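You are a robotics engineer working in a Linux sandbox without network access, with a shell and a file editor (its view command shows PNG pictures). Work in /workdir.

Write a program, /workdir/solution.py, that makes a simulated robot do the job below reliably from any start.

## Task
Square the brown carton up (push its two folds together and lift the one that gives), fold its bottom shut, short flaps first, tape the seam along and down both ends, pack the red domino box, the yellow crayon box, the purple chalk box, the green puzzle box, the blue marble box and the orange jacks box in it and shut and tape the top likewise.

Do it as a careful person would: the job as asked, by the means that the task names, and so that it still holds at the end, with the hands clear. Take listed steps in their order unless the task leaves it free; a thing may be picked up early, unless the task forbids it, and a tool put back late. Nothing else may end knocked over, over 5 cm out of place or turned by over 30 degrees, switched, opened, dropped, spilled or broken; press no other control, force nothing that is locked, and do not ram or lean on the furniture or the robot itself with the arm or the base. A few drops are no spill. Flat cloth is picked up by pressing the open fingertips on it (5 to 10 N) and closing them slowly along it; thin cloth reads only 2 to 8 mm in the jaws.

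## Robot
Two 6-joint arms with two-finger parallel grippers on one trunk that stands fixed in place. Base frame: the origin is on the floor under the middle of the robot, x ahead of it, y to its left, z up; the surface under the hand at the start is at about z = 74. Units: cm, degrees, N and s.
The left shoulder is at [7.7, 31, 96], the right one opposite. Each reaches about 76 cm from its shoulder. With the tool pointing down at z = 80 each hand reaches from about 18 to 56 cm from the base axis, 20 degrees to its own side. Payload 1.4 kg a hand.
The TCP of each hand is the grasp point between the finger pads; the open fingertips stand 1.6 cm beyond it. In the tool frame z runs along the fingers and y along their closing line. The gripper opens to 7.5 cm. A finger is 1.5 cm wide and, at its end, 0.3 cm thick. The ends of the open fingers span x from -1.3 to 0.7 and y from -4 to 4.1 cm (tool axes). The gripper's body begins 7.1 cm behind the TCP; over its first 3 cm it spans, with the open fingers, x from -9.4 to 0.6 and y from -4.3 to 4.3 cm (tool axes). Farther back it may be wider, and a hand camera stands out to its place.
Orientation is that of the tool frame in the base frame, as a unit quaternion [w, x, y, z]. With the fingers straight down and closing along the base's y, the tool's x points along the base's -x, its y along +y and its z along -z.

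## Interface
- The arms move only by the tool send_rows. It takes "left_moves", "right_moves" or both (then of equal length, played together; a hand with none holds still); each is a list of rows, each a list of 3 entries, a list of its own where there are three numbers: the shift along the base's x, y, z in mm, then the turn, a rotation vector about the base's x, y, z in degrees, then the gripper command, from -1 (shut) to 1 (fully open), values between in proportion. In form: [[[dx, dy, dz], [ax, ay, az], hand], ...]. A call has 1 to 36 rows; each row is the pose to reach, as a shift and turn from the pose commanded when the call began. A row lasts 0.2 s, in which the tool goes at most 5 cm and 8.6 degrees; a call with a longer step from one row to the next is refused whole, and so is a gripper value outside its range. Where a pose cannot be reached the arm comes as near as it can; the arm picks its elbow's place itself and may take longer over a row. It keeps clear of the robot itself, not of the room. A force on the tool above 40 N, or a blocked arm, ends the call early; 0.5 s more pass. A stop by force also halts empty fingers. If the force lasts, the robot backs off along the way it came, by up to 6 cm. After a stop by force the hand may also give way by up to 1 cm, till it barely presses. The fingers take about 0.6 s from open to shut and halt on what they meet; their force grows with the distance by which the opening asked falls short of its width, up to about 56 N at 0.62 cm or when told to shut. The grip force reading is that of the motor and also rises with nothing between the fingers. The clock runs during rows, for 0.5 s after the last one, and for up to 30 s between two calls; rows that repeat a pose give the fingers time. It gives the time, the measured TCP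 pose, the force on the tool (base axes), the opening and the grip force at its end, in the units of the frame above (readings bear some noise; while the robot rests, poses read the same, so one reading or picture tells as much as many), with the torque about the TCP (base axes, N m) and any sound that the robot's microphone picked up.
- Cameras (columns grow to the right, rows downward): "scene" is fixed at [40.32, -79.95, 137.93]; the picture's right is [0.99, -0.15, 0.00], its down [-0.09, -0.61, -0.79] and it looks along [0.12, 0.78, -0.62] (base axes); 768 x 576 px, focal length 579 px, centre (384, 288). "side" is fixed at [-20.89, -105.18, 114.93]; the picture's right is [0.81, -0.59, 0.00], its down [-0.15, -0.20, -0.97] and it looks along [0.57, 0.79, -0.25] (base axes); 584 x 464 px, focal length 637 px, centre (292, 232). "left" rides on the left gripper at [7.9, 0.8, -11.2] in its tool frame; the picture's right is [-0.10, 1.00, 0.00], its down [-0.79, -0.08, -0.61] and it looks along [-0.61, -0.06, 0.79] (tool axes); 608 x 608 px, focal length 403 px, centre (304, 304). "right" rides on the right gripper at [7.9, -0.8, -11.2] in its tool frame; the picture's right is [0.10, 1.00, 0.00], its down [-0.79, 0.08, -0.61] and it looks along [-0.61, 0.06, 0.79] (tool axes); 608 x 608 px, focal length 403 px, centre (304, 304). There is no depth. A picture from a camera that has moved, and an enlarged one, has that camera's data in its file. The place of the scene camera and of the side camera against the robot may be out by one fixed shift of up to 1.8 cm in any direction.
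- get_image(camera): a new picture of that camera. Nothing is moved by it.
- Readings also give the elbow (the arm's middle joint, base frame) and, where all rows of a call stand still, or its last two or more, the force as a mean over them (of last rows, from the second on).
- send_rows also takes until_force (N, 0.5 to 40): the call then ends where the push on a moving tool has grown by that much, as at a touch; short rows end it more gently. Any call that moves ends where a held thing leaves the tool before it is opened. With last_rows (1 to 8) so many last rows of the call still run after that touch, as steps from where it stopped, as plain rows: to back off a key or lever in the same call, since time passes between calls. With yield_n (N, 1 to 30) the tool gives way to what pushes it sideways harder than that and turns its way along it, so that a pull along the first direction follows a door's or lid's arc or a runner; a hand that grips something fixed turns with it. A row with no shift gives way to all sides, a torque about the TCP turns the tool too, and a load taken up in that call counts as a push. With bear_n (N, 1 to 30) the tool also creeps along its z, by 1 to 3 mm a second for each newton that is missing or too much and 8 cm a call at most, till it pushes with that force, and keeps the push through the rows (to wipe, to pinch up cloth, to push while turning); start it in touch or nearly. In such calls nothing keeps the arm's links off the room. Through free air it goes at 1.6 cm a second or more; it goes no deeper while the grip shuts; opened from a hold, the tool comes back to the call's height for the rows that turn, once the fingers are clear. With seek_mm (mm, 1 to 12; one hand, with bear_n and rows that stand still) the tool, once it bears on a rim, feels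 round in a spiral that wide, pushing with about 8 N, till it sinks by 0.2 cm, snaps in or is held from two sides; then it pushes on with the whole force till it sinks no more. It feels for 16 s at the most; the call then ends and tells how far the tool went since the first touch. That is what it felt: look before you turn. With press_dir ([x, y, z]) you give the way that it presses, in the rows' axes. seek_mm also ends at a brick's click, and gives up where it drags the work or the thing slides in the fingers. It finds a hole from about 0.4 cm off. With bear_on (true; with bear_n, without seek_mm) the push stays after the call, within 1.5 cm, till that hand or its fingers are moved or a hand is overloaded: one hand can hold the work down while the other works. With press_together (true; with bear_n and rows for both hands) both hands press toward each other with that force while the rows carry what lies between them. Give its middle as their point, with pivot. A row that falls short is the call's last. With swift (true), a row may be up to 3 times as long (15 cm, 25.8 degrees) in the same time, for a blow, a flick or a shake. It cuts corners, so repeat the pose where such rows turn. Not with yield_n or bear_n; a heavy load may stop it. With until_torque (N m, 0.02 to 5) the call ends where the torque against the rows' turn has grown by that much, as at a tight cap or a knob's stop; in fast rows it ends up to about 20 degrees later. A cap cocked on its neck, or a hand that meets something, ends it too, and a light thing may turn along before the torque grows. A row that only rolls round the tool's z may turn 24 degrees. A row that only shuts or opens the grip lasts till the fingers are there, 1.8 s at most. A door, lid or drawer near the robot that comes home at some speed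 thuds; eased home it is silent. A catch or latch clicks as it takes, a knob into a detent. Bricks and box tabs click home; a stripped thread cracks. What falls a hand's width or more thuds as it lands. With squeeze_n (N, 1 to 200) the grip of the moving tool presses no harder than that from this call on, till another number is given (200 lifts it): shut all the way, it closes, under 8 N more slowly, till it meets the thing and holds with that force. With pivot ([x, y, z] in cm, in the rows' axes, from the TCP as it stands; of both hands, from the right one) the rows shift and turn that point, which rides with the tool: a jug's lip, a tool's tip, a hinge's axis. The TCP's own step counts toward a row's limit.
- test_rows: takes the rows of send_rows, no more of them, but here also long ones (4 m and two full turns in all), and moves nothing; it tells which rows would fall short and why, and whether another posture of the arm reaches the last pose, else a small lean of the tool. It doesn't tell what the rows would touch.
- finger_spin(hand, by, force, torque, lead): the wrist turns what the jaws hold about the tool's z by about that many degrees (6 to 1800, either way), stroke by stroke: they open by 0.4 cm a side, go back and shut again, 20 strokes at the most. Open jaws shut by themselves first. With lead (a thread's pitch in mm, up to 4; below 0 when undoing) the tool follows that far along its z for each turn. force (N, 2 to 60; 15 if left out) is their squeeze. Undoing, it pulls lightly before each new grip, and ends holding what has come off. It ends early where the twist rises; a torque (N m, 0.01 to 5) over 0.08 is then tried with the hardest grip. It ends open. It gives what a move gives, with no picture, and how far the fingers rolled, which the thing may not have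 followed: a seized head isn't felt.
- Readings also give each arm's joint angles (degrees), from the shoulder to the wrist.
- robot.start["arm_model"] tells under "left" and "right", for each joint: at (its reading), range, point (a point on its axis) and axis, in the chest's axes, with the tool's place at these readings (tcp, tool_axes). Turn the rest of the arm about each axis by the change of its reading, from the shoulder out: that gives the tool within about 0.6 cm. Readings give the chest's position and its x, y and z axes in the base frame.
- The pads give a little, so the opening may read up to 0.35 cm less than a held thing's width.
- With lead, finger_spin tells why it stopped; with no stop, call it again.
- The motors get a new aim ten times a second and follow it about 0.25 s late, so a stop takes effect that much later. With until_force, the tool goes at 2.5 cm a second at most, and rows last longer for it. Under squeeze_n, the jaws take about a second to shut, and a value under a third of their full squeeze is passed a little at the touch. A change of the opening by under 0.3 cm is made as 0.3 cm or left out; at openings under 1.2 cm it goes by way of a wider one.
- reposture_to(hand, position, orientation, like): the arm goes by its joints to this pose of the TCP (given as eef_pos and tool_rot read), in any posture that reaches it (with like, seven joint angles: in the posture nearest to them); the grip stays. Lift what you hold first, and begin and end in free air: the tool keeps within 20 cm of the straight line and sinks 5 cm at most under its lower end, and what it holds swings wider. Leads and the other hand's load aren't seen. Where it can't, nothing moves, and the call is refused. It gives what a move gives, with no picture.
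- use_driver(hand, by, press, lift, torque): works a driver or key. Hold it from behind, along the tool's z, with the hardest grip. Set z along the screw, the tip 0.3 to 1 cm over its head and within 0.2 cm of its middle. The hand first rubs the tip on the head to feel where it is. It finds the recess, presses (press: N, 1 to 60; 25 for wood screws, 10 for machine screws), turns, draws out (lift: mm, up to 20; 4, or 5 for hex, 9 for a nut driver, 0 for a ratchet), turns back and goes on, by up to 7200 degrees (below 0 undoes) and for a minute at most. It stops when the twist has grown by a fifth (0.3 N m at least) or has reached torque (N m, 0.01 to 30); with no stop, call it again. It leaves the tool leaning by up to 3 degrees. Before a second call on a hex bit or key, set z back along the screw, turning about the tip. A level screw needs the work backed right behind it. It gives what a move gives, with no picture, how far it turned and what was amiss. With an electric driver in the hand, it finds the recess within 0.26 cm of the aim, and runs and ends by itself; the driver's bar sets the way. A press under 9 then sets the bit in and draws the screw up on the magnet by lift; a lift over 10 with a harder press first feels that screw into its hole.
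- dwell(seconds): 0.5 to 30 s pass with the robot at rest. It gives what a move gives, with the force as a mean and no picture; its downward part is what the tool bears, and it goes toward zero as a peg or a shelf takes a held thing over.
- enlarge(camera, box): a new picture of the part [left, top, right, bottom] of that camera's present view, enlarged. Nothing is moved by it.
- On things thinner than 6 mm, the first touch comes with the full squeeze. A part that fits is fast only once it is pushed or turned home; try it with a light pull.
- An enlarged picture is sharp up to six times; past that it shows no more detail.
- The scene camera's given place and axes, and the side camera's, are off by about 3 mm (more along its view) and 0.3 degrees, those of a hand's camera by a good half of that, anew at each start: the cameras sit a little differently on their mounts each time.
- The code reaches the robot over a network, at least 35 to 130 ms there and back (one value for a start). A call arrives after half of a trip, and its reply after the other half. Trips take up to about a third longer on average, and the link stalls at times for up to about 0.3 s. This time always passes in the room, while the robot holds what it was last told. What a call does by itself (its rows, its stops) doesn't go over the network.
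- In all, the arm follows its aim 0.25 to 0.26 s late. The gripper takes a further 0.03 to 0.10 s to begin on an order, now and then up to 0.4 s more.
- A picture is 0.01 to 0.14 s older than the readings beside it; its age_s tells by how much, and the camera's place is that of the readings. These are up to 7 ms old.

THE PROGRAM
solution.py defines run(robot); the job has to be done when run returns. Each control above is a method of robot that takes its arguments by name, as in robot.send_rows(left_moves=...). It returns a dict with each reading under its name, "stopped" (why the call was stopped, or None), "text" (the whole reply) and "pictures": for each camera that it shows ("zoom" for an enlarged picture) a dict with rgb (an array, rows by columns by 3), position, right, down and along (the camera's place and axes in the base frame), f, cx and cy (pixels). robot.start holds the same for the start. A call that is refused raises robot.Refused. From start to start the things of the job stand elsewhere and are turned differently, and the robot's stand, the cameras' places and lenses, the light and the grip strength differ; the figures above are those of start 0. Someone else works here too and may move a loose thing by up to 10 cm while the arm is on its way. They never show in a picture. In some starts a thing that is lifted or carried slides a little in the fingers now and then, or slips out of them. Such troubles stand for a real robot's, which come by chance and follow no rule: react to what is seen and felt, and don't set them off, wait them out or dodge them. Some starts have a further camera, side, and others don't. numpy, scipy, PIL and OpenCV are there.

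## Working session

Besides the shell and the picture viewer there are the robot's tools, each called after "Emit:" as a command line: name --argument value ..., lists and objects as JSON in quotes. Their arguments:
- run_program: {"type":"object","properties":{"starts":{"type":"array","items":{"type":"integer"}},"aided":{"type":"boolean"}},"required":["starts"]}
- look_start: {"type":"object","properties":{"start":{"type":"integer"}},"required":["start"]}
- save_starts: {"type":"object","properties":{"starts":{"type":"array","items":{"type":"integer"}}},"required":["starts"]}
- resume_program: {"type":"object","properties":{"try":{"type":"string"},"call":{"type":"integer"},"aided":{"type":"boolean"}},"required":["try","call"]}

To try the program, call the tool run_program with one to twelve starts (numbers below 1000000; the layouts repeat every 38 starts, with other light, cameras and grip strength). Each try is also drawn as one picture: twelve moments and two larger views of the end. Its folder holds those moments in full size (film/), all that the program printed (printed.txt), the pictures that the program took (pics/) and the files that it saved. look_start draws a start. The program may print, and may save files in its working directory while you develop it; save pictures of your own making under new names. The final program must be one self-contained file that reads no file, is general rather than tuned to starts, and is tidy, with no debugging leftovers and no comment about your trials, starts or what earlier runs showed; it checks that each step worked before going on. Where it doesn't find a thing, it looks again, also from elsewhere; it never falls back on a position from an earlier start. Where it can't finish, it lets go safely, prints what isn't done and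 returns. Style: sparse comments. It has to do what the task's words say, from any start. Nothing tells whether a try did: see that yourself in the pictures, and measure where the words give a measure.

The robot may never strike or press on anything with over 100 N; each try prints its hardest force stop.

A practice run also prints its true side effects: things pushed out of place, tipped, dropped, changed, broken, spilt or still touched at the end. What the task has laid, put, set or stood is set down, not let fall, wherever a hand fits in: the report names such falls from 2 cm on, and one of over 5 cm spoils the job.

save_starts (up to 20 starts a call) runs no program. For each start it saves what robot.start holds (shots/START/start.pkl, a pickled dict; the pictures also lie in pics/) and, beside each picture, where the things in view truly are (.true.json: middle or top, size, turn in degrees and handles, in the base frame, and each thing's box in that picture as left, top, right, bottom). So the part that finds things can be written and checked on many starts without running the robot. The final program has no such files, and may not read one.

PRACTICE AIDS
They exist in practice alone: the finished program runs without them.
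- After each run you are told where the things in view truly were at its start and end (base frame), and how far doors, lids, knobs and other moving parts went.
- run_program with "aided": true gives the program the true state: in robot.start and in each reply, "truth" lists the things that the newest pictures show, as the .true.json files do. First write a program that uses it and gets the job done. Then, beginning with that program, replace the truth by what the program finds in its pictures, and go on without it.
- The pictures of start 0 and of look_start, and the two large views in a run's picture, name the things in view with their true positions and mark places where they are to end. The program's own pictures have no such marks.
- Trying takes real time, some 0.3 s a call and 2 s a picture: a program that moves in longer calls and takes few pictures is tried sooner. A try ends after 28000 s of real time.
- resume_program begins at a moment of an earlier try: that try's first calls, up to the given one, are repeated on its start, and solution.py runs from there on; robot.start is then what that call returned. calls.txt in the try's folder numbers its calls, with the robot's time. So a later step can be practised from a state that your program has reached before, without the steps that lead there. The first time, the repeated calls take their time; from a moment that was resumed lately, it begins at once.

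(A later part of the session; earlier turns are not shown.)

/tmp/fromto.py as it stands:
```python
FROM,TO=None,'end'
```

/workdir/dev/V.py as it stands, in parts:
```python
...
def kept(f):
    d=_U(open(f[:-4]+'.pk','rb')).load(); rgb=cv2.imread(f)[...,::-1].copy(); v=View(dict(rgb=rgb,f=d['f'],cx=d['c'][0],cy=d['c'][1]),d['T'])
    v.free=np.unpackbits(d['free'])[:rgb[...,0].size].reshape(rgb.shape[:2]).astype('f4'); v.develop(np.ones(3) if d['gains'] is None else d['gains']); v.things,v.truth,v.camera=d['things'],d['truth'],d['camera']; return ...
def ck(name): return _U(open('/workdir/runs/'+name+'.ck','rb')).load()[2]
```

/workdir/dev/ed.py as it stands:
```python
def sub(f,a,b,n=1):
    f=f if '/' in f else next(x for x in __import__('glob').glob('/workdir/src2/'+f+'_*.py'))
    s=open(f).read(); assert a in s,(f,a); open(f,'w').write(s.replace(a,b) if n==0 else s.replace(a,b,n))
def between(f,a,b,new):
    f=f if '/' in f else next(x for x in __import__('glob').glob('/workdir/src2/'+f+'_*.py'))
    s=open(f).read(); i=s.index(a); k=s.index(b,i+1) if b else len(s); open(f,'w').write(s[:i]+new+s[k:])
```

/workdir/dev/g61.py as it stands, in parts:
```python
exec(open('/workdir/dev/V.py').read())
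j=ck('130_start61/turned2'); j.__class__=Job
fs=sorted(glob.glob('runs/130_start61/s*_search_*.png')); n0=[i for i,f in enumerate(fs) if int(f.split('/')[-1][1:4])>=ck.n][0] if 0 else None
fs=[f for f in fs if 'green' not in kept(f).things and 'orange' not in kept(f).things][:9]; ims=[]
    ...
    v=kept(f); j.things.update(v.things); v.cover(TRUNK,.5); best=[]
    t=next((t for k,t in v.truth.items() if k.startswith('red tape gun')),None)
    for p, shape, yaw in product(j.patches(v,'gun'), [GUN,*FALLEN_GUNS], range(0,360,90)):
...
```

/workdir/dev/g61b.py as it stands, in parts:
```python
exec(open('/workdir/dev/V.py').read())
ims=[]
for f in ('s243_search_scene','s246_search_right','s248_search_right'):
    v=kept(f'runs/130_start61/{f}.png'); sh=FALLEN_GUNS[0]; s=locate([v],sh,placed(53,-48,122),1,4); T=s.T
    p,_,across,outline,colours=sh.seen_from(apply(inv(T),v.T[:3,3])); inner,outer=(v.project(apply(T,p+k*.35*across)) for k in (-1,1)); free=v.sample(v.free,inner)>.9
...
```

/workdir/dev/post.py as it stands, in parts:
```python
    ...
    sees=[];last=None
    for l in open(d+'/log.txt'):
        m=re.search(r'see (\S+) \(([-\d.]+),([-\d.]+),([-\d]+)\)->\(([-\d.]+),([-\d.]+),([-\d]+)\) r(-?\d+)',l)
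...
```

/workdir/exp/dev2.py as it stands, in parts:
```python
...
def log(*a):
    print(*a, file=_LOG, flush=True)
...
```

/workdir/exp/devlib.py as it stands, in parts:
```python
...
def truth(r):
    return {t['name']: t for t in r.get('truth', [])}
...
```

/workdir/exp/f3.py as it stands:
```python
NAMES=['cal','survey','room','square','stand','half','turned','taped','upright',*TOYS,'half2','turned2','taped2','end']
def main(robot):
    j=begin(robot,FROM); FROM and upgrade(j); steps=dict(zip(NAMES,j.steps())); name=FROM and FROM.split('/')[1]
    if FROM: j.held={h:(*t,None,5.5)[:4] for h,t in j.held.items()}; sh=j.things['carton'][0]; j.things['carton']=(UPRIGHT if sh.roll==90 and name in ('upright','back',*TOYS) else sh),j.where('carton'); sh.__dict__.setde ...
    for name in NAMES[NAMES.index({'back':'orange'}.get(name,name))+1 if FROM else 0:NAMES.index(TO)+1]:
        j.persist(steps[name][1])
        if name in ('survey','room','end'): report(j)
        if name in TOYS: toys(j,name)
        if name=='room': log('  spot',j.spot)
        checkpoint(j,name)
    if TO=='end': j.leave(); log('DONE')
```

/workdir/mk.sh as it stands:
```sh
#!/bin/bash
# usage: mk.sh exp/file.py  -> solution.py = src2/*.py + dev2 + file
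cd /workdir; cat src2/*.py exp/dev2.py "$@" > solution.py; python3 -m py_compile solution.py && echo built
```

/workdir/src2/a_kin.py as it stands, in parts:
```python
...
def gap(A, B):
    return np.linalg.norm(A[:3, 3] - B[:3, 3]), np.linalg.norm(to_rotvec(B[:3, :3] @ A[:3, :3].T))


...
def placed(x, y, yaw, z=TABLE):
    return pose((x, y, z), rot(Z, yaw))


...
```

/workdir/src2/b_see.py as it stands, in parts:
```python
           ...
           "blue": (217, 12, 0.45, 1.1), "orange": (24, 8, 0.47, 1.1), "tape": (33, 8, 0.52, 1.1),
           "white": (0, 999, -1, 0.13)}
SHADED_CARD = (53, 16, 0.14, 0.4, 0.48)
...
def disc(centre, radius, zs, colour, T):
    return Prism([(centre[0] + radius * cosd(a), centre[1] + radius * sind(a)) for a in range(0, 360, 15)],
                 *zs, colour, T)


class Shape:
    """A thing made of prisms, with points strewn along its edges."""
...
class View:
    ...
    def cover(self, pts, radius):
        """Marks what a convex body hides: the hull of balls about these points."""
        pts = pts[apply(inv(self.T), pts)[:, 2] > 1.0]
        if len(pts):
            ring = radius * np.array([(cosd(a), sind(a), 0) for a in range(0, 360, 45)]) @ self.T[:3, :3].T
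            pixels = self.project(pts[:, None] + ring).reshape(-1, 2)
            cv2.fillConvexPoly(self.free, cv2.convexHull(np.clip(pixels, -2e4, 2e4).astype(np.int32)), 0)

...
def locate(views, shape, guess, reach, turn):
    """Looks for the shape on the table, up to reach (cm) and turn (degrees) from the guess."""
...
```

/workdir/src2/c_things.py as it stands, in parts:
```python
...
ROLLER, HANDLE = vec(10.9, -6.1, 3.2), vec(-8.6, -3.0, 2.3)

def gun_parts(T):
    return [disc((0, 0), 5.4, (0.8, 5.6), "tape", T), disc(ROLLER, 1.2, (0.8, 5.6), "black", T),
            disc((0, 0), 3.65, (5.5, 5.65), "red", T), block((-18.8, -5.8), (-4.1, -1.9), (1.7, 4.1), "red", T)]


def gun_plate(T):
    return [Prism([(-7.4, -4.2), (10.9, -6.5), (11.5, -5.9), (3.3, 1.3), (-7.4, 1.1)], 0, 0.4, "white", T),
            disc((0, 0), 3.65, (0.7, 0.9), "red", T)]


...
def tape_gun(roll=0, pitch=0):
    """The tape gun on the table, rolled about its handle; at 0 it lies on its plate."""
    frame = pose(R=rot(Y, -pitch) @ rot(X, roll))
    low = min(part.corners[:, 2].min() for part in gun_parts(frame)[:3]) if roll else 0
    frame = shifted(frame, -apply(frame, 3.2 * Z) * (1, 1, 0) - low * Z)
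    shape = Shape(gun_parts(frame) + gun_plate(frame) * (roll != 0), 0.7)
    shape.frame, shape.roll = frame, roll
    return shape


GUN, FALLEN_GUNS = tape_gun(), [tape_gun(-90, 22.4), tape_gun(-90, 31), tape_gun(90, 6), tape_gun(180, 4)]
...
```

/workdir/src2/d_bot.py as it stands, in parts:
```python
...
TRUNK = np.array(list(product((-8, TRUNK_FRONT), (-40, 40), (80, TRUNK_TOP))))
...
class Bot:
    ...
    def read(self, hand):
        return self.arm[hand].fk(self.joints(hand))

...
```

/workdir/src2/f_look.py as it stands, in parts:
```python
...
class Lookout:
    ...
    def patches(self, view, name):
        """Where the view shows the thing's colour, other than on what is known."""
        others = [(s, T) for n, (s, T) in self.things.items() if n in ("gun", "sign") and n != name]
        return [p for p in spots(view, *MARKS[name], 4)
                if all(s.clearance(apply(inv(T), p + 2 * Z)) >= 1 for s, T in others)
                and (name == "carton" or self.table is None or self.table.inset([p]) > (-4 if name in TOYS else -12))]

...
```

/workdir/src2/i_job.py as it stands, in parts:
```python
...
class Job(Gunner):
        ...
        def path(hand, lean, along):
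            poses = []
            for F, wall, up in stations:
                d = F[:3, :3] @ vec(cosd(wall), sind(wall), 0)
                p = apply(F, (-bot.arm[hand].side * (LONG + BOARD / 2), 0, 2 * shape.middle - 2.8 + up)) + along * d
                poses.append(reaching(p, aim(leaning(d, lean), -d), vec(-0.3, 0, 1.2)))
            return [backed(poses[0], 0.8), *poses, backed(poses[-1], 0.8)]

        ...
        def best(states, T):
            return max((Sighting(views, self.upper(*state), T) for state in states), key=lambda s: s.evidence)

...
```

View /workdir/pics/a.png

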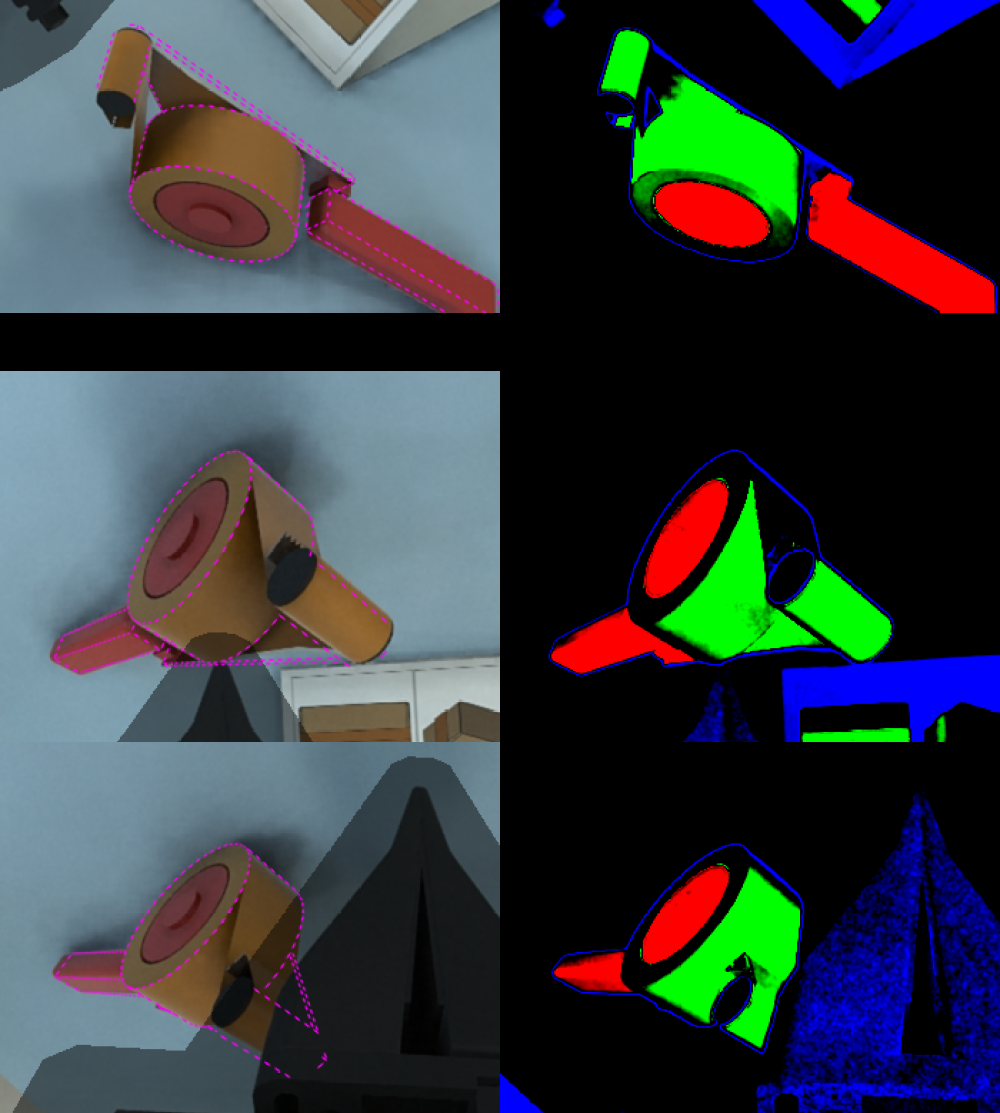

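```bash
cd /workdir; python3 - <<'EOF'
exec(open('/workdir/dev/ed.py').read())
sub('b','''           "white": (0, 999, -1, 0.13)}''','''           "brown": (35, 10, 0.27, 1.1), "white": (0, 999, -1, 0.13), "grey": (0, 999, -1, 0.33)}''')
sub('c','''def gun_parts(T):
    return [disc((0, 0), 5.4, (0.8, 5.6), "tape", T), disc(ROLLER, 1.2, (0.8, 5.6), "black", T),''','''def gun_parts(T, tape="tape", roller="black"):
    return [disc((0, 0), 5.4, (0.8, 5.6), tape, T), disc(ROLLER, 1.2, (0.8, 5.6), roller, T),''')
sub('c','''0, 0.4, "white", T),
            disc((0, 0), 3.65''','''0, 0.4, "grey", T),
            disc((0, 0), 3.65''')
sub('c','shape = Shape(gun_parts(frame) + gun_plate(frame) * (roll != 0), 0.7)','shape = Shape(gun_parts(frame, "brown", "brown") + gun_plate(frame) if roll else gun_parts(frame), 0.7)')
EOF
cat > dev/g61c.py <<'EOF'
exec(open('/workdir/dev/V.py').read())
j=ck('130_start61/turned2'); j.__class__=Job; j.table=None
runs=[d for d in sorted(glob.glob('runs/*')) if os.path.exists(d+'/log.txt') and ('found gun' in open(d+'/log.txt').read() or '130_start61' in d)]
for d in runs[::-1]:
    fs=sorted(glob.glob(d+'/s*_search_*.png'))[1:]; k=0
    for f in fs:
        try: v=kept(f)
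        except Exception: continue
        if 'gun' not in v.things or k>=3: continue
        t=next((t for k_,t in v.truth.items() if k_.startswith('red tape gun')),None)
        if (t is None and '130_start61' not in d) or (t and t['tilt']<20 and k>=1): continue
        j.things.clear(); j.things.update(v.things); v.cover(TRUNK,.5); best=[]; k+=1
        for p, shape, yaw in product(j.patches(v,'gun'), [GUN,*FALLEN_GUNS], range(0,360,90)):
            s=locate([v],shape,placed(*p[:2],yaw),2+8/3+2*(shape in FALLEN_GUNS),45)
            if s.fair and s.shown>.65: best.append(s)
        best.sort(key=lambda s:-s.merit); out=[]
        for s in best:
            if all(s.shape is not o.shape for o in out) or all(gap(s.T,o.T)[0]>10 for o in out): out.append(s)
        print(f[5:16],f[-9:-4],t and (t['centre'][:2],t['tilt']),*[f"#{[GUN,*FALLEN_GUNS].index(s.shape)}({s.T[0,3]:.0f},{s.T[1,3]:.0f}) {s.share:.2f} {s.score:.2f}{'*' if s.sure else ''}" for s in out[:3]],flush=True)
EOF
timeout 560 python3 dev/g61c.py | head -60
```

```text
130_start63 right ([52.6, -60.5], 0) #0(56,-58) 0.88 0.62* #1(55,-57) 0.46 0.35 #2(55,-57) 0.43 0.28
130_start61 scene None #2(35,-15) 0.43 0.08 #1(35,-16) 0.39 0.01
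130_start61 scene None #0(54,-55) 0.63 0.08 #2(35,-15) 0.37 0.06
130_start61 right None
126_start88 scene ([65.5, -69.9], 0) #0(69,-70) 0.94 0.66* #4(70,-71) 0.41 -0.00 #1(69,-68) 0.37 0.01
126_start56 scene ([50.3, -57.9], 0) #0(53,-55) 0.54 0.00
126_start55 right ([64.2, -54.9], 0) #0(68,-54) 0.96 0.60* #3(89,-28) 0.45 0.08 #2(64,-52) 0.34 0.15
126_start53 scene ([56.5, -58.1], 0) #0(59,-57) 0.86 0.66* #4(59,-57) 0.47 -0.04 #1(58,-58) 0.34 0.03
126_start52 right ([48.2, -60.1], 0)
120_start48 scene ([59.8, -45.8], 90) #1(57,-44) 0.75 0.66* #2(57,-43) 0.40 0.04
120_start47 scene ([55.9, -47.6], 0) #0(60,-46) 0.61 -0.02 #2(51,-51) 0.39 0.07
119_start6/ scene ([52.3, -52.9], 90) #1(49,-54) 0.81 0.74* #2(49,-54) 0.48 0.23 #4(48,-50) 0.41 -0.09
119_start6/ scene ([52.2, -52.9], 90) #1(49,-54) 0.82 0.73* #2(48,-54) 0.38 0.25
118_start1/ right ([44.3, -53.4], 0) #0(46,-51) 0.97 0.65* #1(45,-50) 0.47 0.18 #2(45,-48) 0.55 0.04
117_start37 scene ([51.4, -63.2], 0)
117_start34 scene ([46.5, -63.3], 0)
117_start32 scene ([51.4, -57.2], 0) #0(54,-54) 0.84 0.57* #1(53,-51) 0.44 0.08 #2(53,-51) 0.45 -0.01
116_start29 scene ([50.7, -62.0], 0) #0(54,-60) 0.82 0.57*
106_start26 scene ([51.3, -57.9], 0) #0(53,-54) 0.84 0.58* #1(51,-50) 0.45 0.02 #2(88,-44) 0.53 -0.09
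106_start23 right ([44.5, -54.7], 0) #0(46,-52) 0.97 0.65* #2(47,-49) 0.55 0.16 #1(46,-49) 0.51 0.09
102_start22 right ([48.0, -58.8], 0) #0(51,-56) 0.93 0.61* #1(49,-54) 0.41 0.25 #2(49,-54) 0.46 0.09
101_start19 scene ([39.4, -56.1], 0) #0(41,-54) 0.86 0.57* #2(42,-91) 0.46 0.17 #1(42,-49) 0.45 0.03
092_start3/ right ([47.2, -58.4], 90) #1(46,-55) 0.66 0.49* #2(46,-56) 0.43 0.25 #3(46,-55) 0.37 0.12
092_start3/ right ([47.2, -58.4], 90) #2(73,-32) 0.63 -0.02 #1(79,-29) 0.49 -0.15
092_start3/ right ([47.2, -58.4], 90) #2(48,-54) 0.46 0.17 #2(43,-85) 0.38 0.11
```

View /workdir/runs/130_start64/film.png

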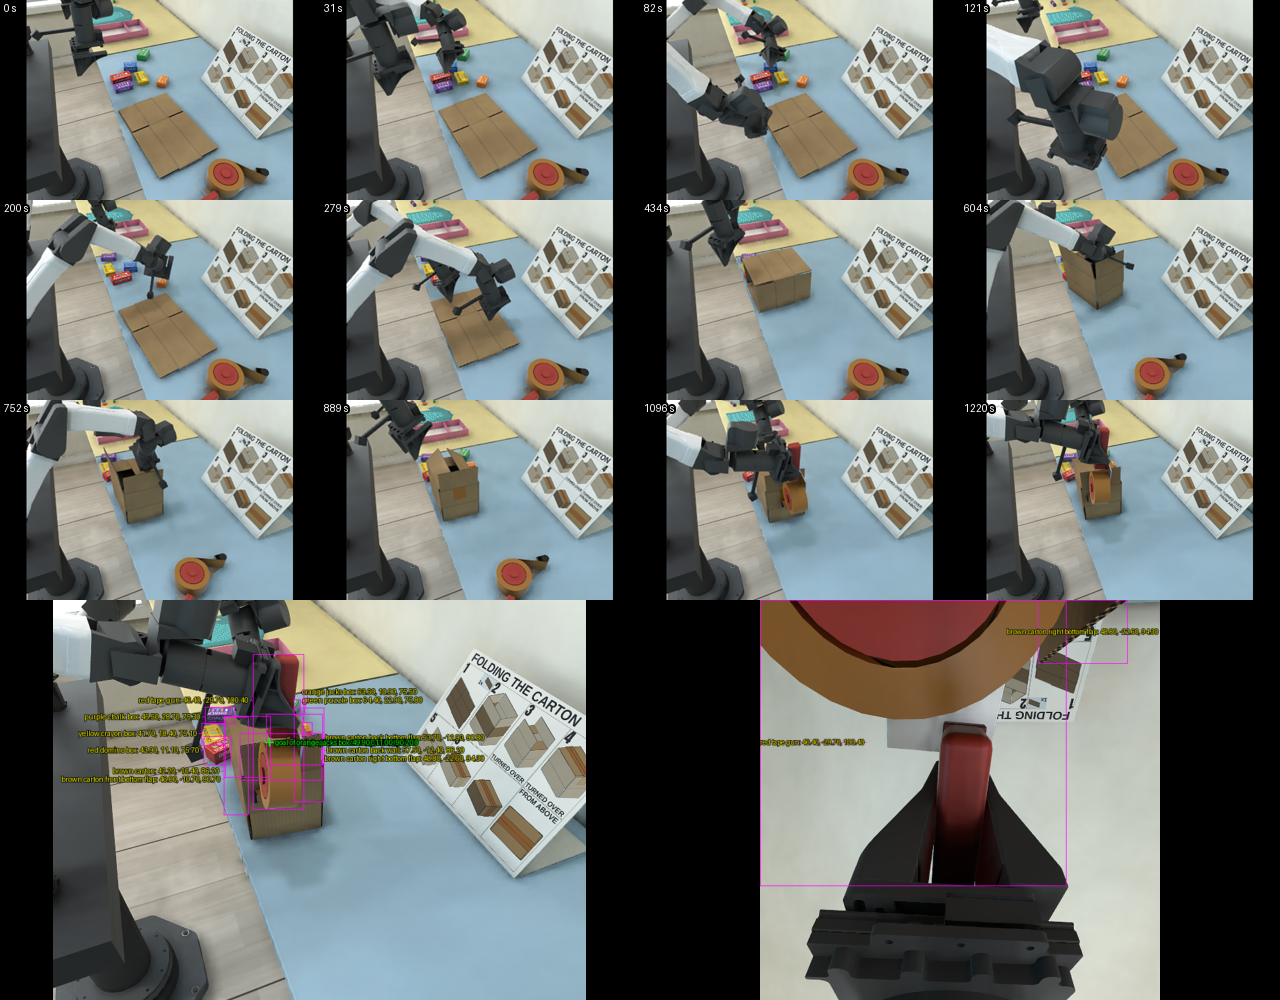

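```bash
cd /workdir; wc -l src2/*.py; cat go.sh; cat s.sh
```

```text
   213 src2/a_kin.py
   298 src2/b_see.py
    79 src2/c_things.py
   428 src2/d_bot.py
    78 src2/e_cal.py
   174 src2/f_look.py
   393 src2/g_hand.py
   229 src2/h_gun.py
   778 src2/i_job.py
  2670 total
#!/bin/bash
# usage: go.sh FROM|- TO [file]
cd /workdir; f=$([ "$1" = - ] && echo None || echo "'$1'"); echo "FROM,TO=$f,'$2'" > /tmp/fromto.py; ./mk.sh ${3:-exp/f3.py} /tmp/fromto.py
[ "$1" != - ] && grep "CHECKPOINT ${1#*/} " runs/${1%/*}/log.txt
#!/bin/bash
# summary of runs: s.sh 083 084 ...
cd /workdir; for n in "${@:-$(ls runs | tail -1 | cut -c1-3)}"; do for d in runs/${n}_*; do echo "== $d: $(grep CHECKPOINT $d/log.txt | tail -1)"; awk '/CHECKPOINT/{c=$2; next} /!! (FAIL|REACH)|ABORT|DONE|TOY|  tape /{print "  [" c "]" substr($0,1,175)}' $d/log.txt | grep -v "${EX:-zzzz}"; done; done
```

```bash
cd /workdir; cat src2/i_job.py | sed -n 1,460p
```

```text
# ---------------------------------------------------------------- the job

LYING, UPRIGHT = carton(-180, 90, SHUT, OPEN), carton(90, 90, SHUT, OPEN)
SHEARED = [carton(-90, wall) for wall in (55, 72, 108, 125)]
LYING_PLACE = vec(48.6, -18.5)
# the angles at which the near, the short and the far upper flaps may be left standing
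FLAP_STATES = [(0, 0, 0), (0, 30, 0), (0, 65, 0), (0, 75, 12), (0, 80, 28), (0, 85, 42), (0, 88, 53), (25, 88, 53),
               (42, 88, 42), (53, 88, 53), (90, 90, 90)]
# where in the carton each toy's inner lower edge is set down
SLOTS = {"red": (-5, 1.5, 0.7), "yellow": (-5, -2.1, 1.4), "purple": (5, -2.1, 1.4), "green": (5, 1.5, 0.7),
         "blue": (0, -1.7, 3.4), "orange": (0, 1.5, 4.3)}


def over_carton(T, pts):
    return (np.abs(apply(inv(T), pts)[..., :2]) < (LONG, WIDE)).all(-1)


class Job(Gunner):
    """The steps of the job."""

    inside, effort, flap_states = dict.fromkeys(TOYS, 0.0), 7, FLAP_STATES[:1]

    def make_room(self):
        """Chooses the place to work at, and clears it and the carton's way there."""
        edge = next((x for x in range(10, 44) if self.table.inset([(x, -8, TABLE), (x, -20, TABLE)]) > 0), None)
        expect(edge, "there is no place on the table that both hands can work at")
        self.spot = vec(np.clip(edge + 11, 43, 49), -13)
        self.landing, self.berth = self.spot + (0, 0.8 * (self.spot[0] - 43)), vec(max(self.spot[0], 47), -24)
        start, end = self.where("carton"), placed(*self.berth, -90)
        self.zones = [block((-20 - 1.5 * t, 20 + 2.5 * t), (-13.5, 13.5), (-1, 9), None, blend(start, end, t))
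                      for t in np.linspace(0, 1, 5)]
        self.zones.append(block((-17, 20), (-14.5, 16), (-1, 9), None, placed(*self.spot, -90)))
        if self.in_the_way(*self.things["gun"]):
            self.stage_gun()
        for name in sorted(TOYS, key=lambda n: self.where(n)[0, 3]):
            if self.in_the_way(*self.things[name]):
                self.move_toy(name, lambda: self.waiting_places(name))
        self.zones = self.zones[-2:]

    def waiting_places(self, name):
        places = self.free_places(name, np.arange(24, 66, 3), np.arange(-4, 42, 3), (-60, -20, 20, 90), self.zones)
        base = self.bot.arm["left"].base
        places.sort(key=lambda p: max(45, np.linalg.norm(p[1][:3, 3] - base)) / 8 - min(p[0], 4.5) + abs(p[1][1, 0]))
        return [T for room, T in places[:60] if room > 1]

    def see_sleeve(self, guess, angles, reach):
        """Finds the carton on its long wall, and the angle of its end walls. The guess is that wall's middle."""
        def attempt(views, angle, T, reach):
            return locate(views, carton(0, angle), T @ pose((WIDE * cosd(angle), 0, 0)), reach, 2 * reach)

        self.bot.stand_back(apply(guess, carton(0).corners[::3]))
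        views = [self.bot.view("scene", guess[:3, 3] + 6 * Z, 30)]
        seen = max((attempt(views, a, guess, reach) for a in angles), key=lambda s: s.merit)
        for step in (6, 3, 1):
            wall = seen.shape.wall
            T = seen.T @ pose((-WIDE * cosd(wall), 0, 0))
            others = [attempt(views, a, T, 0.5) for a in (wall - step, wall + step) if a > 1]
            seen = max([seen] + others, key=lambda s: s.merit)
        self.things["carton"] = seen.shape, seen.T
        if not seen.sure:
            self.see_carton([carton(0, a) for a in (2, 25, 50, 70, 90, 110)], reach=4, free=HANDS)
        return self.things["carton"][0].wall

    def square(self):
        """Holds the left fold, and lifts the right one up and over, far enough for the creases to take."""
        beyond = 140
        for least in (89, 89, 87, 85, 85):
            shape, T = self.things["carton"]
            wall = self.see_sleeve(T @ pose((-WIDE * cosd(shape.wall), 0, 0)), (2, 25, 50, 70, 90), 3)
            if least <= wall <= 98:
                return
            if wall < 8:
                self.things["carton"] = FLAT, self.where("carton")
                self.lay_out(self.berth)
            elif wall > 78:
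                beyond += 0.6 * (91 - wall)
            self.raise_fold(beyond)
        raise Failure("the carton does not stay square")

    def raise_fold(self, beyond):
        bot, (shape, T) = self.bot, self.things["carton"]
        C = T @ pose((-WIDE * cosd(shape.wall), 0, 0))
        u, v = C[:3, 0], C[:3, 1]
        flat, stay, low, slack, floor = shape.wall < 8, 0.0, 0.0, 0.0, 0.0

        def finger(x, z, lean):
            return reaching(apply(C, (x, 0, z)), aim(leaning(u, lean), -v))

        def holding(out=0.0, up=0.0):
            return finger(stay - 11 - out, low + up, 42)

        def fold_at(angle, lean=28):
            deep = np.interp(angle, (2, 30), (0, 1))
            T = finger(LONG + 2 * WIDE * cosd(angle) + 0.5 * deep + slack, floor + 2 * WIDE * sind(angle), lean)
            return shifted(T, T[:3, 2] * (0.3 + 1.2 * deep))

        def squeeze(force):
            return {"left": force * u - 3 * Z, "right": -force * u}

        beside = finger(28.5, 1.2, 28) if flat else shifted(fold_at(shape.wall), 2 * u)
        bot.shut(*HANDS)
        self.approach(left=holding(1.5, 6), right=shifted(beside, 4.5 * Z))
        bot.move(left=holding(1.5, 1.2), right=beside, step=1.5)
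        bot.settle(*HANDS)
        if flat:
            bot.move(left=holding(1.5), right=finger(28.5, 0, 28), push=each(-3 * Z), rows=3)
            floor, low = bot.miss("right")[2], bot.miss("left")[2]
            bot.move(right=finger(28.5, floor + 0.3, 28), push={"right": 0 * Z}, rows=2)
            bot.settle("right", within=0.15)
            bot.move(left=holding(), right=finger(26, floor + 0.3, 28), push=squeeze(4), rows=4)
            bot.press(**squeeze(9))
            stay, slack = bot.miss("left") @ u, bot.miss("right") @ u
            expect(abs(slack - stay) < 3, "the fingers have missed the carton's folds")
            bot.move(left=holding(), right=finger(26 + slack, floor + 2.8, 28), step=0.7)
            bot.press(**squeeze(18), rows=6)
            bot.press_together(28, rows=self.effort)
        else:
            bot.move(left=holding(1.5), push={"left": -3 * Z}, rows=3)
            bot.move(left=holding(), right=fold_at(shape.wall), rows=4)
        for angle, force in ((20, 17), (30, 14), (45, 8), (60, 4), (75, 2), (88, 2)):
            if angle > shape.wall:
                bot.move(right=fold_at(angle), push=squeeze(force if flat else min(force, 9)), step=1.0)
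                if flat and angle == 45 and (bot.miss("right") - bot.miss("left")) @ u > 0.8:
                    self.effort = 11
                    bot.move(right=fold_at(4), step=1.0)
                    raise Failure("the folds do not give")
                expect(np.linalg.norm(bot.miss("right")) < 4, "the fold does not rise")
        bot.move(right=fold_at(97, 45), push={"right": -2 * u - 2 * Z}, step=1)
        bot.press(right=-1.5 * u - 9 * Z)
        bot.move(left=[holding(2, 1), holding(7, 5), holding(16, 10)], push={"left": 0 * Z})
        for angle, lean, force in ((110, 40, 8), (122, 30, 6), (beyond, 20, 6)):
            bot.move(right=fold_at(min(angle, beyond), lean), push={"right": -u - force * Z}, step=1.0)
        bot.robot.dwell(seconds=6)
        bot.move(right=[fold_at(a, 25) for a in (125, 110, 95) if a < beyond], push={"right": -2 * Z}, step=1.5)
        bot.move(right=[shifted(fold_at(80, 25), d) for d in (2 * u + Z, 5 * (u + Z))], push={"right": 0 * Z})
        self.things["carton"] = carton(0), shifted(C, -3 * u)

    def tumble(self):
        """Clamps the end walls near their near edges and lifts, so that the carton rolls over onto its far wall."""
        bot, (before, T) = self.bot, self.things["carton"]
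        out, low = 4.5, 1.1
        start = T @ pose((0, -out, before.middle - low))
        end = placed(*LYING_PLACE, -90) @ pose((0, -low, LYING.middle + out))
        top = TABLE + np.hypot(LYING.middle + out, before.middle - low) + 0.5
        frames = [blend(start, end, t) for t in (0.1, 0.3, 0.55, 0.8, 1, 1, 1)]
        rises = 0.35, 0.7, 0.95, 1, 0.7, 0.3, -0.05
        frames = [shifted(F, rise * (top - F[2, 3]) * Z) for F, rise in zip(frames, rises)]

        def hands(F, off, up=0.0):
            v, poses = F[:3, 1], {}
            for hand in HANDS:
                u = bot.arm[hand].side * F[:3, 0]
                R = aim(leaning(u, 45), -v * cosd(15) + (Z + u) * sind(15) * sind(45))
                poses[hand] = reaching(F[:3, 3] - u * (LONG + 0.3 + off) + up * Z, R, vec(0.7, 0, 1.6))
            return poses

        def squeeze(F):
            return {"left": 7.5 * F[:3, 0], "right": -7.5 * F[:3, 0]}

        def spread(F):
            return (bot.miss("right") - bot.miss("left")) @ F[:3, 0] / 2

        bot.shut(*HANDS)
        self.approach(**hands(start, 4, 2))
        bot.move(**hands(start, 1.2))
        bot.settle(*HANDS)
        bot.move(**hands(start, 0), push=squeeze(start), rows=6)
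        off, stray = spread(start), each(0 * Z)
        expect(abs(off) < 1.5, "the fingers have missed the carton's end walls")
        for F in frames:
            bot.move(**{h: shifted(U, -stray[h]) for h, U in hands(F, off).items()}, push=squeeze(F), step=0.7)
            if spread(F) < -1.25:
                break
            stray = {h: np.clip(0.5 * (stray[h] + bot.miss(h) * (1, 0, 1)), -1.5, 1.5) for h in HANDS}
        bot.move(**hands(F, 1.5), push=each(0 * Z), rows=6)
        bot.move(**hands(F, 4.5, 2))
        self.see_carton([LYING, before], placed(*LYING_PLACE, -90), 4, 12, HANDS)
        expect(self.things["carton"][0] is LYING, "the carton has not turned over")

    def set_on_end(self, after):
        """Pinches the upper long flap of the lying carton, and rolls the carton onto its far end."""
        if self.things["carton"][0].roll:
            self.slide(LYING_PLACE, within=(1.4, 5))
        place = self.landing
        bot, arm, (before, T) = self.bot, self.bot.arm["left"], self.things["carton"]
        far, near = before.corners[:, 1].max(), before.corners[:, 1].min()
        pivots = T @ pose(far * Y), placed(*place, -90) @ pose(-(WIDE + BOARD) * Y)
        frames = [shifted(blend(*pivots, t * t), min(1.5, 9 * t, 9 - 9 * t) * Z)
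                  @ pose(R=rot(X, -90 * t)) @ pose(-far * Y) for t in np.linspace(0, 1, 10)]

        def pinch(x, lean, deep):
            R = aim(Y * cosd(lean) + X * sind(lean), Y * sind(lean) - X * cosd(lean))
            return reaching((x, near + deep, 2 * WIDE + 1.5 * BOARD), R, vec(-0.3, 0, 1.2))

        def before_edge(G):
            raised = G @ pose(R=rot(X, 14 * np.sign(G[2, 1])))
            return shifted(raised, (near - 2.4 - G[1, 3]) * Y - X)

        def merit(G):
            room, q = before.clearance(apply(G, outline(3.0))).min(), arm.ik(T @ before_edge(G))[0]
            margins = [arm.margin(T @ G) + 8, arm.margin(frames[-1] @ G) - 4, 4 * arm.from_trunk(q),
                       4 * arm.from_trunk(arm.ik(T @ G)[0])]
            return min(*margins, 6, 30 * room - 9) + G[1, 3] - near - abs(G[0, 3]) / 2

        G = max((pinch(*p) for p in product((1, 0, -2, -4), (45, 52, 60, 68), (2.6, 3.2, 4))), key=merit)
        clear = before_edge(G)
        bot.jaws(left=4.5, rows=2)
        self.approach(left=T @ clear)
        bot.settle("left")
        bot.move(left=T @ G, step=1.2)
        bot.settle("left", tries=1)
        bot.jaws(left=0, squeeze=30, rows=6)
        held = 0.1 < bot.width("left") < 1.2
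        if held:
            bot.move(left=[F @ G for F in frames[1:]] + [shifted(frames[-1] @ G, -0.2 * Z)], step=1.2, turn=4)
        bot.jaws(left=3.5)
        bot.move(left=frames[-1] @ shifted(G, clear[:3, 3] - G[:3, 3] - 2.5 * X) if held else T @ clear, step=1.5)
        self.see_carton([after, before], placed(*place, -90), 3, 8, HANDS)
        expect(self.things["carton"][0] is after, "the carton has not come to stand")

    def stand(self):
        shape = self.things["carton"][0]
        if shape.roll == 0:
            if abs(shape.wall - 90) > 8:
                self.square()
            self.set_on_end(carton(-90))

    def see_shear(self):
        """Finds the sleeve on its end, and the angle of its end walls."""
        views = self.see_carton([carton(-90), *SHEARED], reach=3, turn=12, free=HANDS)
        for step in (7, 3):
            shape, T = self.things["carton"]
            shapes = [carton(-90, shape.wall + d) for d in (0, -step, step)]
            seen = max((locate(views, s, T, 0.5, 4) for s in shapes), key=lambda s: s.merit)
            self.things["carton"] = seen.shape, seen.T if seen.T[1, 0] < 0 else slid(seen.T, (0, 0, 180))
        return self.things["carton"]

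    def true_up(self):
        """Sets the sleeve on its end square and in its place, if its flaps are all still up."""
        shape = self.things["carton"][0]
        if shape.roll > 0 or max(shape.flaps) >= 15:
            return
        for slack in (1, 1, 1.2, 1.4, 1.6):
            shape, T = self.see_shear()
            errors = np.linalg.norm(T[:2, 3] - self.landing), abs(yaw_of(T) + 90), abs(shape.wall - 90)
            if (np.array(errors) < slack * vec(3.5, 8, 8)).all():
                self.things["carton"] = carton(-90), T
                return
            self.carry_sleeve(placed(*self.landing, yaw_of(T) - np.clip(yaw_of(T) + 90, -40, 40)))
        raise Failure("the carton does not stay square")

    def carry_sleeve(self, goal):
        """Pinches both short flaps, takes the sleeve to the goal and bends it square."""
        bot, (shape, T) = self.bot, self.things["carton"]
        beyond = 90 + np.clip(0.6 * (90 - shape.wall), -15, 15)
        lifted = [(blend(T, goal, t), np.interp(t, (0, 1), (shape.wall, 90)), 0.8) for t in (0, 0.5, 1)]
        stations = [(T, shape.wall, 0), *lifted, (goal, beyond, 0.8), (goal, 90, 0.8), (goal, 90, -0.3)]

        def path(hand, lean, along):
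            poses = []
            for F, wall, up in stations:
                d = F[:3, :3] @ vec(cosd(wall), sind(wall), 0)
                p = apply(F, (-bot.arm[hand].side * (LONG + BOARD / 2), 0, 2 * shape.middle - 2.8 + up)) + along * d
                poses.append(reaching(p, aim(leaning(d, lean), -d), vec(-0.3, 0, 1.2)))
            return [backed(poses[0], 0.8), *poses, backed(poses[-1], 0.8)]

        paths = {h: max((path(h, *p) for p in product((30, 40, 20, 50, 10), (0, -2))),
                        key=lambda poses: min(8, bot.arm[h].margin(*poses))) for h in HANDS}
        bot.jaws(left=5.5, right=5.5, rows=2)
        self.approach(**{h: p[0] for h, p in paths.items()})
        bot.settle(*HANDS)
        bot.move(**{h: p[1] for h, p in paths.items()}, step=1.2)
        bot.jaws(left=0, right=0, squeeze=40, rows=7)
        held = all(0.1 < bot.width(h) < 1.2 for h in HANDS)
        if held:
            bot.move(**{h: p[2:-1] for h, p in paths.items()}, step=1, turn=3, rows=3)
            self.things["carton"] = carton(-90), goal
        bot.jaws(left=4, right=4)
        bot.move(**{h: p[-1 if held else 0] for h, p in paths.items()}, step=1.5)

    def upper(self, near, short, far):
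        """The standing carton's shape, with these angles of the flaps that are up."""
        if self.things["carton"][0].roll < 0:
            shape = carton(-90, 90, (near, short, far, short), OPEN)
        else:
            shape = carton(90, 90, SHUT, (far, short, near, short))
        shape.flaps = near, short, far
        return shape

    def standing(self, states):
        """The shapes that the standing carton may have, with its upper flaps in one of these states."""
        loose = self.things["carton"][0].roll < 0 and (0, 0, 0) in states
        return [self.upper(*state) for state in states] + SHEARED * loose

    def hinges(self):
        shape, T = self.things["carton"]
        return shifted(T, (shape.middle + HINGE - 0.1) * Z)

    def spread_long_flaps(self, most):
        """Bends both long flaps outward, so that the short ones can pass between them."""
        bot, B = self.bot, self.hinges()
        u, v = B[:3, 0], B[:3, 1]

        def inside(hand, angle, up=0.0):
            s = bot.arm[hand].side
            p = apply(B, (-1.5 * s, -s * (WIDE - 0.8 + 6 * sind(angle)), 5.7 * cosd(angle) + up))
            return reaching(p, aim(leaning(s * u, 40), -s * u))

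        bot.shut(*HANDS)
        self.approach(**both(inside, -20, 5))
        bot.settle(*HANDS, tries=2)
        bot.move(**both(inside, -20), step=1.5)
        force = 2.0
        for angle in np.linspace(0, most, 4):
            bot.move(**both(inside, angle), push={"left": -force * v, "right": force * v}, step=0.8, rows=3)
            force = np.clip(force + 0.8 + 0.75 * (bot.miss("left") - bot.miss("right")) @ v, 1, 9)
        bot.move(**both(inside, -10), push=each(0 * Z), step=1)
        bot.move(**both(inside, -10, 5))
        self.see_carton(free=HANDS)

    def fold_short_flaps(self, most):
        for spread in (0, 16, 26):
            if spread:
                self.true_up()
                self.spread_long_flaps(spread)
            if self.push_short_flaps(most):
                return self.see_carton([self.upper(0, 65, 0)], reach=3)
            self.see_carton(self.standing([(0, 0, 0), (0, 25, 0)]), reach=4, turn=10, free=HANDS)
        raise Failure("the short flaps do not fold")

    def push_short_flaps(self, most):
        """Pushes them in against each other; tells whether they went."""
        bot, B = self.bot, self.hinges()
        u = B[:3, 0]

        def inward(hand, angle):
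            return bot.arm[hand].side * u * cosd(angle) - Z * sind(angle)

        def on_flap(hand, angle, off=0.5, radius=5.8):
            s = bot.arm[hand].side
            p = apply(B, (-s * LONG, 0, -BOARD)) + radius * inward(hand, angle - 90) - off * inward(hand, angle)
            return reaching(p, aim(leaning(s * u, np.interp(angle, (0, 45, 90, 135), (56, 40, 32, 22))), -s * u))

        bot.jaws(left=5, right=5, rows=2)
        self.approach(**both(on_flap, 0, 4))
        bot.settle(*HANDS)
        bot.move(**both(on_flap, 0))
        force = 2.0
        for angle in [*range(12, most, 16), most]:
            bot.move(**both(on_flap, angle), push={h: force * inward(h, angle) for h in HANDS}, step=1)
            lags = [-bot.miss(h) @ inward(h, angle) for h in HANDS]
            if np.mean(lags) > 1.6 or max(lags) > 2.8:
                break
            force = np.clip(force + 1.5 * np.mean(lags) + 0.3, 1, 8)
        back = [a for a in (90, 60) if a < angle] or [angle]
        bot.move(**{h: [on_flap(h, a) for a in back] for h in HANDS}, push=each(0 * Z), step=1.5)
        bot.move(**(both(on_flap, 30, 2, 9) if angle > 70 else both(on_flap, 0, 3, 7)))
        return angle > 100

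    def fold_far_flap(self, ajar):
        """Both hands pinch it at its root and turn it in; the right hand ends pressing it down."""
        bot, B = self.bot, self.hinges()
        u, v = B[:3, 0], B[:3, 1]

        def pinch(hand, angle, radius, x=5.8, lean=32, beyond=0.0, back=0.0, off=0.0, tilt=None):
            s = bot.arm[hand].side
            R = rot(u, angle if tilt is None else tilt) @ aim(leaning(s * u, lean), -s * u)
            p = apply(B, (-s * x, WIDE + beyond, 0)) + rot(u, angle) @ (radius * Z + off * v)
            return reaching(p - back * R[:, 2], R)

        def end_grip(angle, back=0.0):
            return pinch("left", angle, 5.5, x=8.2, lean=74, back=back)

        def pin(angle, off):
            return pinch("right", angle, 5.0, x=1.5, lean=45, off=off, tilt=5)

        def turn_in(first):
            """One hand pinches first; the other keeps its short flap down until the far one covers it."""
            second, down = OTHER[first], each(1.5)
            bot.move(**both(pinch, 15, 10.5, beyond=2.2))
            bot.settle(*HANDS)
            bot.move(**both(pinch, 15, 5, beyond=1), step=1.2)
            for opening in (6, 5, 3.5, 1.5):
                bot.move(**both(pinch, 15, 0.6), opening={first: opening, second: max(opening, 3.5)},
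                         push={h: -down[h] * Z for h in HANDS}, step=1, rows=4)
                down = {h: np.clip(down[h] + 3 * bot.miss(h)[2], 0, 9) for h in HANDS}
            for hand, angles in ((first, (22, 29, 36)), (second, (43, 51))):
                bot.jaws(**{hand: 0}, squeeze=25, rows=5)
                expect(0.1 < bot.width(hand) < 1.7, "the fingers have missed the far flap")
                for angle in angles:
                    bot.move(**both(pinch, angle, 0.6), push={h: -down[h] * Z for h in HANDS}, turn=3)
                    down = {h: np.clip(down[h] + 2.5 * bot.miss(h)[2], 2, 9) for h in HANDS}
                    if bot.miss(first)[2] > 1.9:
                        bot.move(**both(pinch, 15, 0.6), push=each(0 * Z), turn=3)
                        bot.jaws(left=6, right=6)
                        bot.move(**both(pinch, 15, 5, beyond=1), step=1.2)
                        return False
            return True

        if ajar < 20:
            bot.jaws(left=6, right=6)
            order = HANDS if self.things["carton"][0].roll > 0 else HANDS[::-1]
            expect(any(map(turn_in, order)), "the far flap jams on the short ones")
            bot.move(left=bot.goal("left"), opening={"left": 2}, push={"left": 0 * Z, "right": -5 * Z}, rows=3)
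            bot.move(left=[pinch("left", 51, 4, x=7.5, lean=45), end_grip(51)], step=1.2, turn=5)
        else:
            bot.jaws(left=3.5)
            self.approach(left=end_grip(ajar, 6), right=shifted(pin(73, 4), 5 * Z))
            bot.settle("left")
            bot.move(left=end_grip(ajar), step=1.2)
        bot.settle("left", tries=1)
        bot.jaws(left=0, squeeze=25, rows=5)
        expect(0.1 < bot.width("left") < 1.2, "the fingers have missed the far flap's end")
        bot.press(left=-6 * Z, right=0 * Z)
        if ajar < 20:
            bot.jaws(right=2)
            bot.move(right=pinch("right", 51, 0.8, back=10), step=1.5)
        bot.move(left=end_grip(74), push={"left": -7 * Z}, turn=2.5)
        bot.jaws(right=0)
        self.see_carton([self.upper(0, 90, 74)], reach=3.5, turn=10)
        B = self.hinges()
        u, v = B[:3, 0], B[:3, 1]
        bot.move(right=[shifted(bot.goal("right"), 3 * Z), pin(73, 4)])
        bot.settle("right")
        bot.move(right=pin(73, 0.3), step=1)
        bot.press(right=-13 * Z - 1.0 * v + 1.5 * u, left=0 * Z)
        bot.move(left=shifted(end_grip(74), 1.1 * Z), opening={"left": 3}, rows=5)
        bot.move(left=shifted(end_grip(74, 5), 1.1 * Z), step=1.2)
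        bot.move(right=pin(90, 0.3), push={"right": -17 * Z}, step=0.5)
        bot.move(left=shifted(end_grip(74, 5), 9 * Z))
        self.see_carton([self.upper(0, 90, 90)], reach=2.5)
        expect(self.pressing("right", 2.7, 2.5), "the far flap is not down")

    def pressing(self, hand, across, within):
        """Whether the fingertip lies on the shut flaps, this far beyond the seam."""
        _, y, z = apply(inv(self.hinges()), self.bot.tip(hand))
        return abs(y - across) < within and abs(z - 0.6) < 1.3

    def fold_near_flap(self):
        """The left hand pushes it over, and ends pressing on both long flaps."""
        bot, B = self.bot, self.hinges()
        u, v, arm = B[:3, 0], B[:3, 1], bot.arm["left"]
        pinned, drift, more = bot.miss("right") @ v, 0.0, 0.0

        def on_flap(angle, off=0.0):
            R = rot(u, np.interp(angle, (0, 90), (20, 0))) @ aim(leaning(u, 40), -u)
            arm.tip = vec(0.5, -1.8 * np.sign(R[:, 1] @ v), 1.6)
            return reaching(apply(B, (-3, drift - WIDE, 0)) + rot(u, -angle) @ (5.9 * Z - (0.4 + off) * v), R, arm.tip)

        bot.jaws(left=3.6)
        bot.travel("left", shifted(on_flap(0, 1.5), 5 * Z))
        bot.settle("left")
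        bot.move(left=on_flap(0, 1.5), step=1.5)
        for angle, force in ((0, 1), (10, 3.5), (20, 5.5), (32, 6.5), (45, 7.5), (60, 8.5), (75, 9.5), (90, 11)):
            way = rot(u, -angle) @ v
            pushes = {"left": (force + more) * way, "right": 0.5 * v - 19 * Z}
            bot.move(left=on_flap(angle), push=pushes, step=1, rows=3)
            drift = np.clip(bot.miss("right") @ v - pinned, -0.7, 2.5)
```

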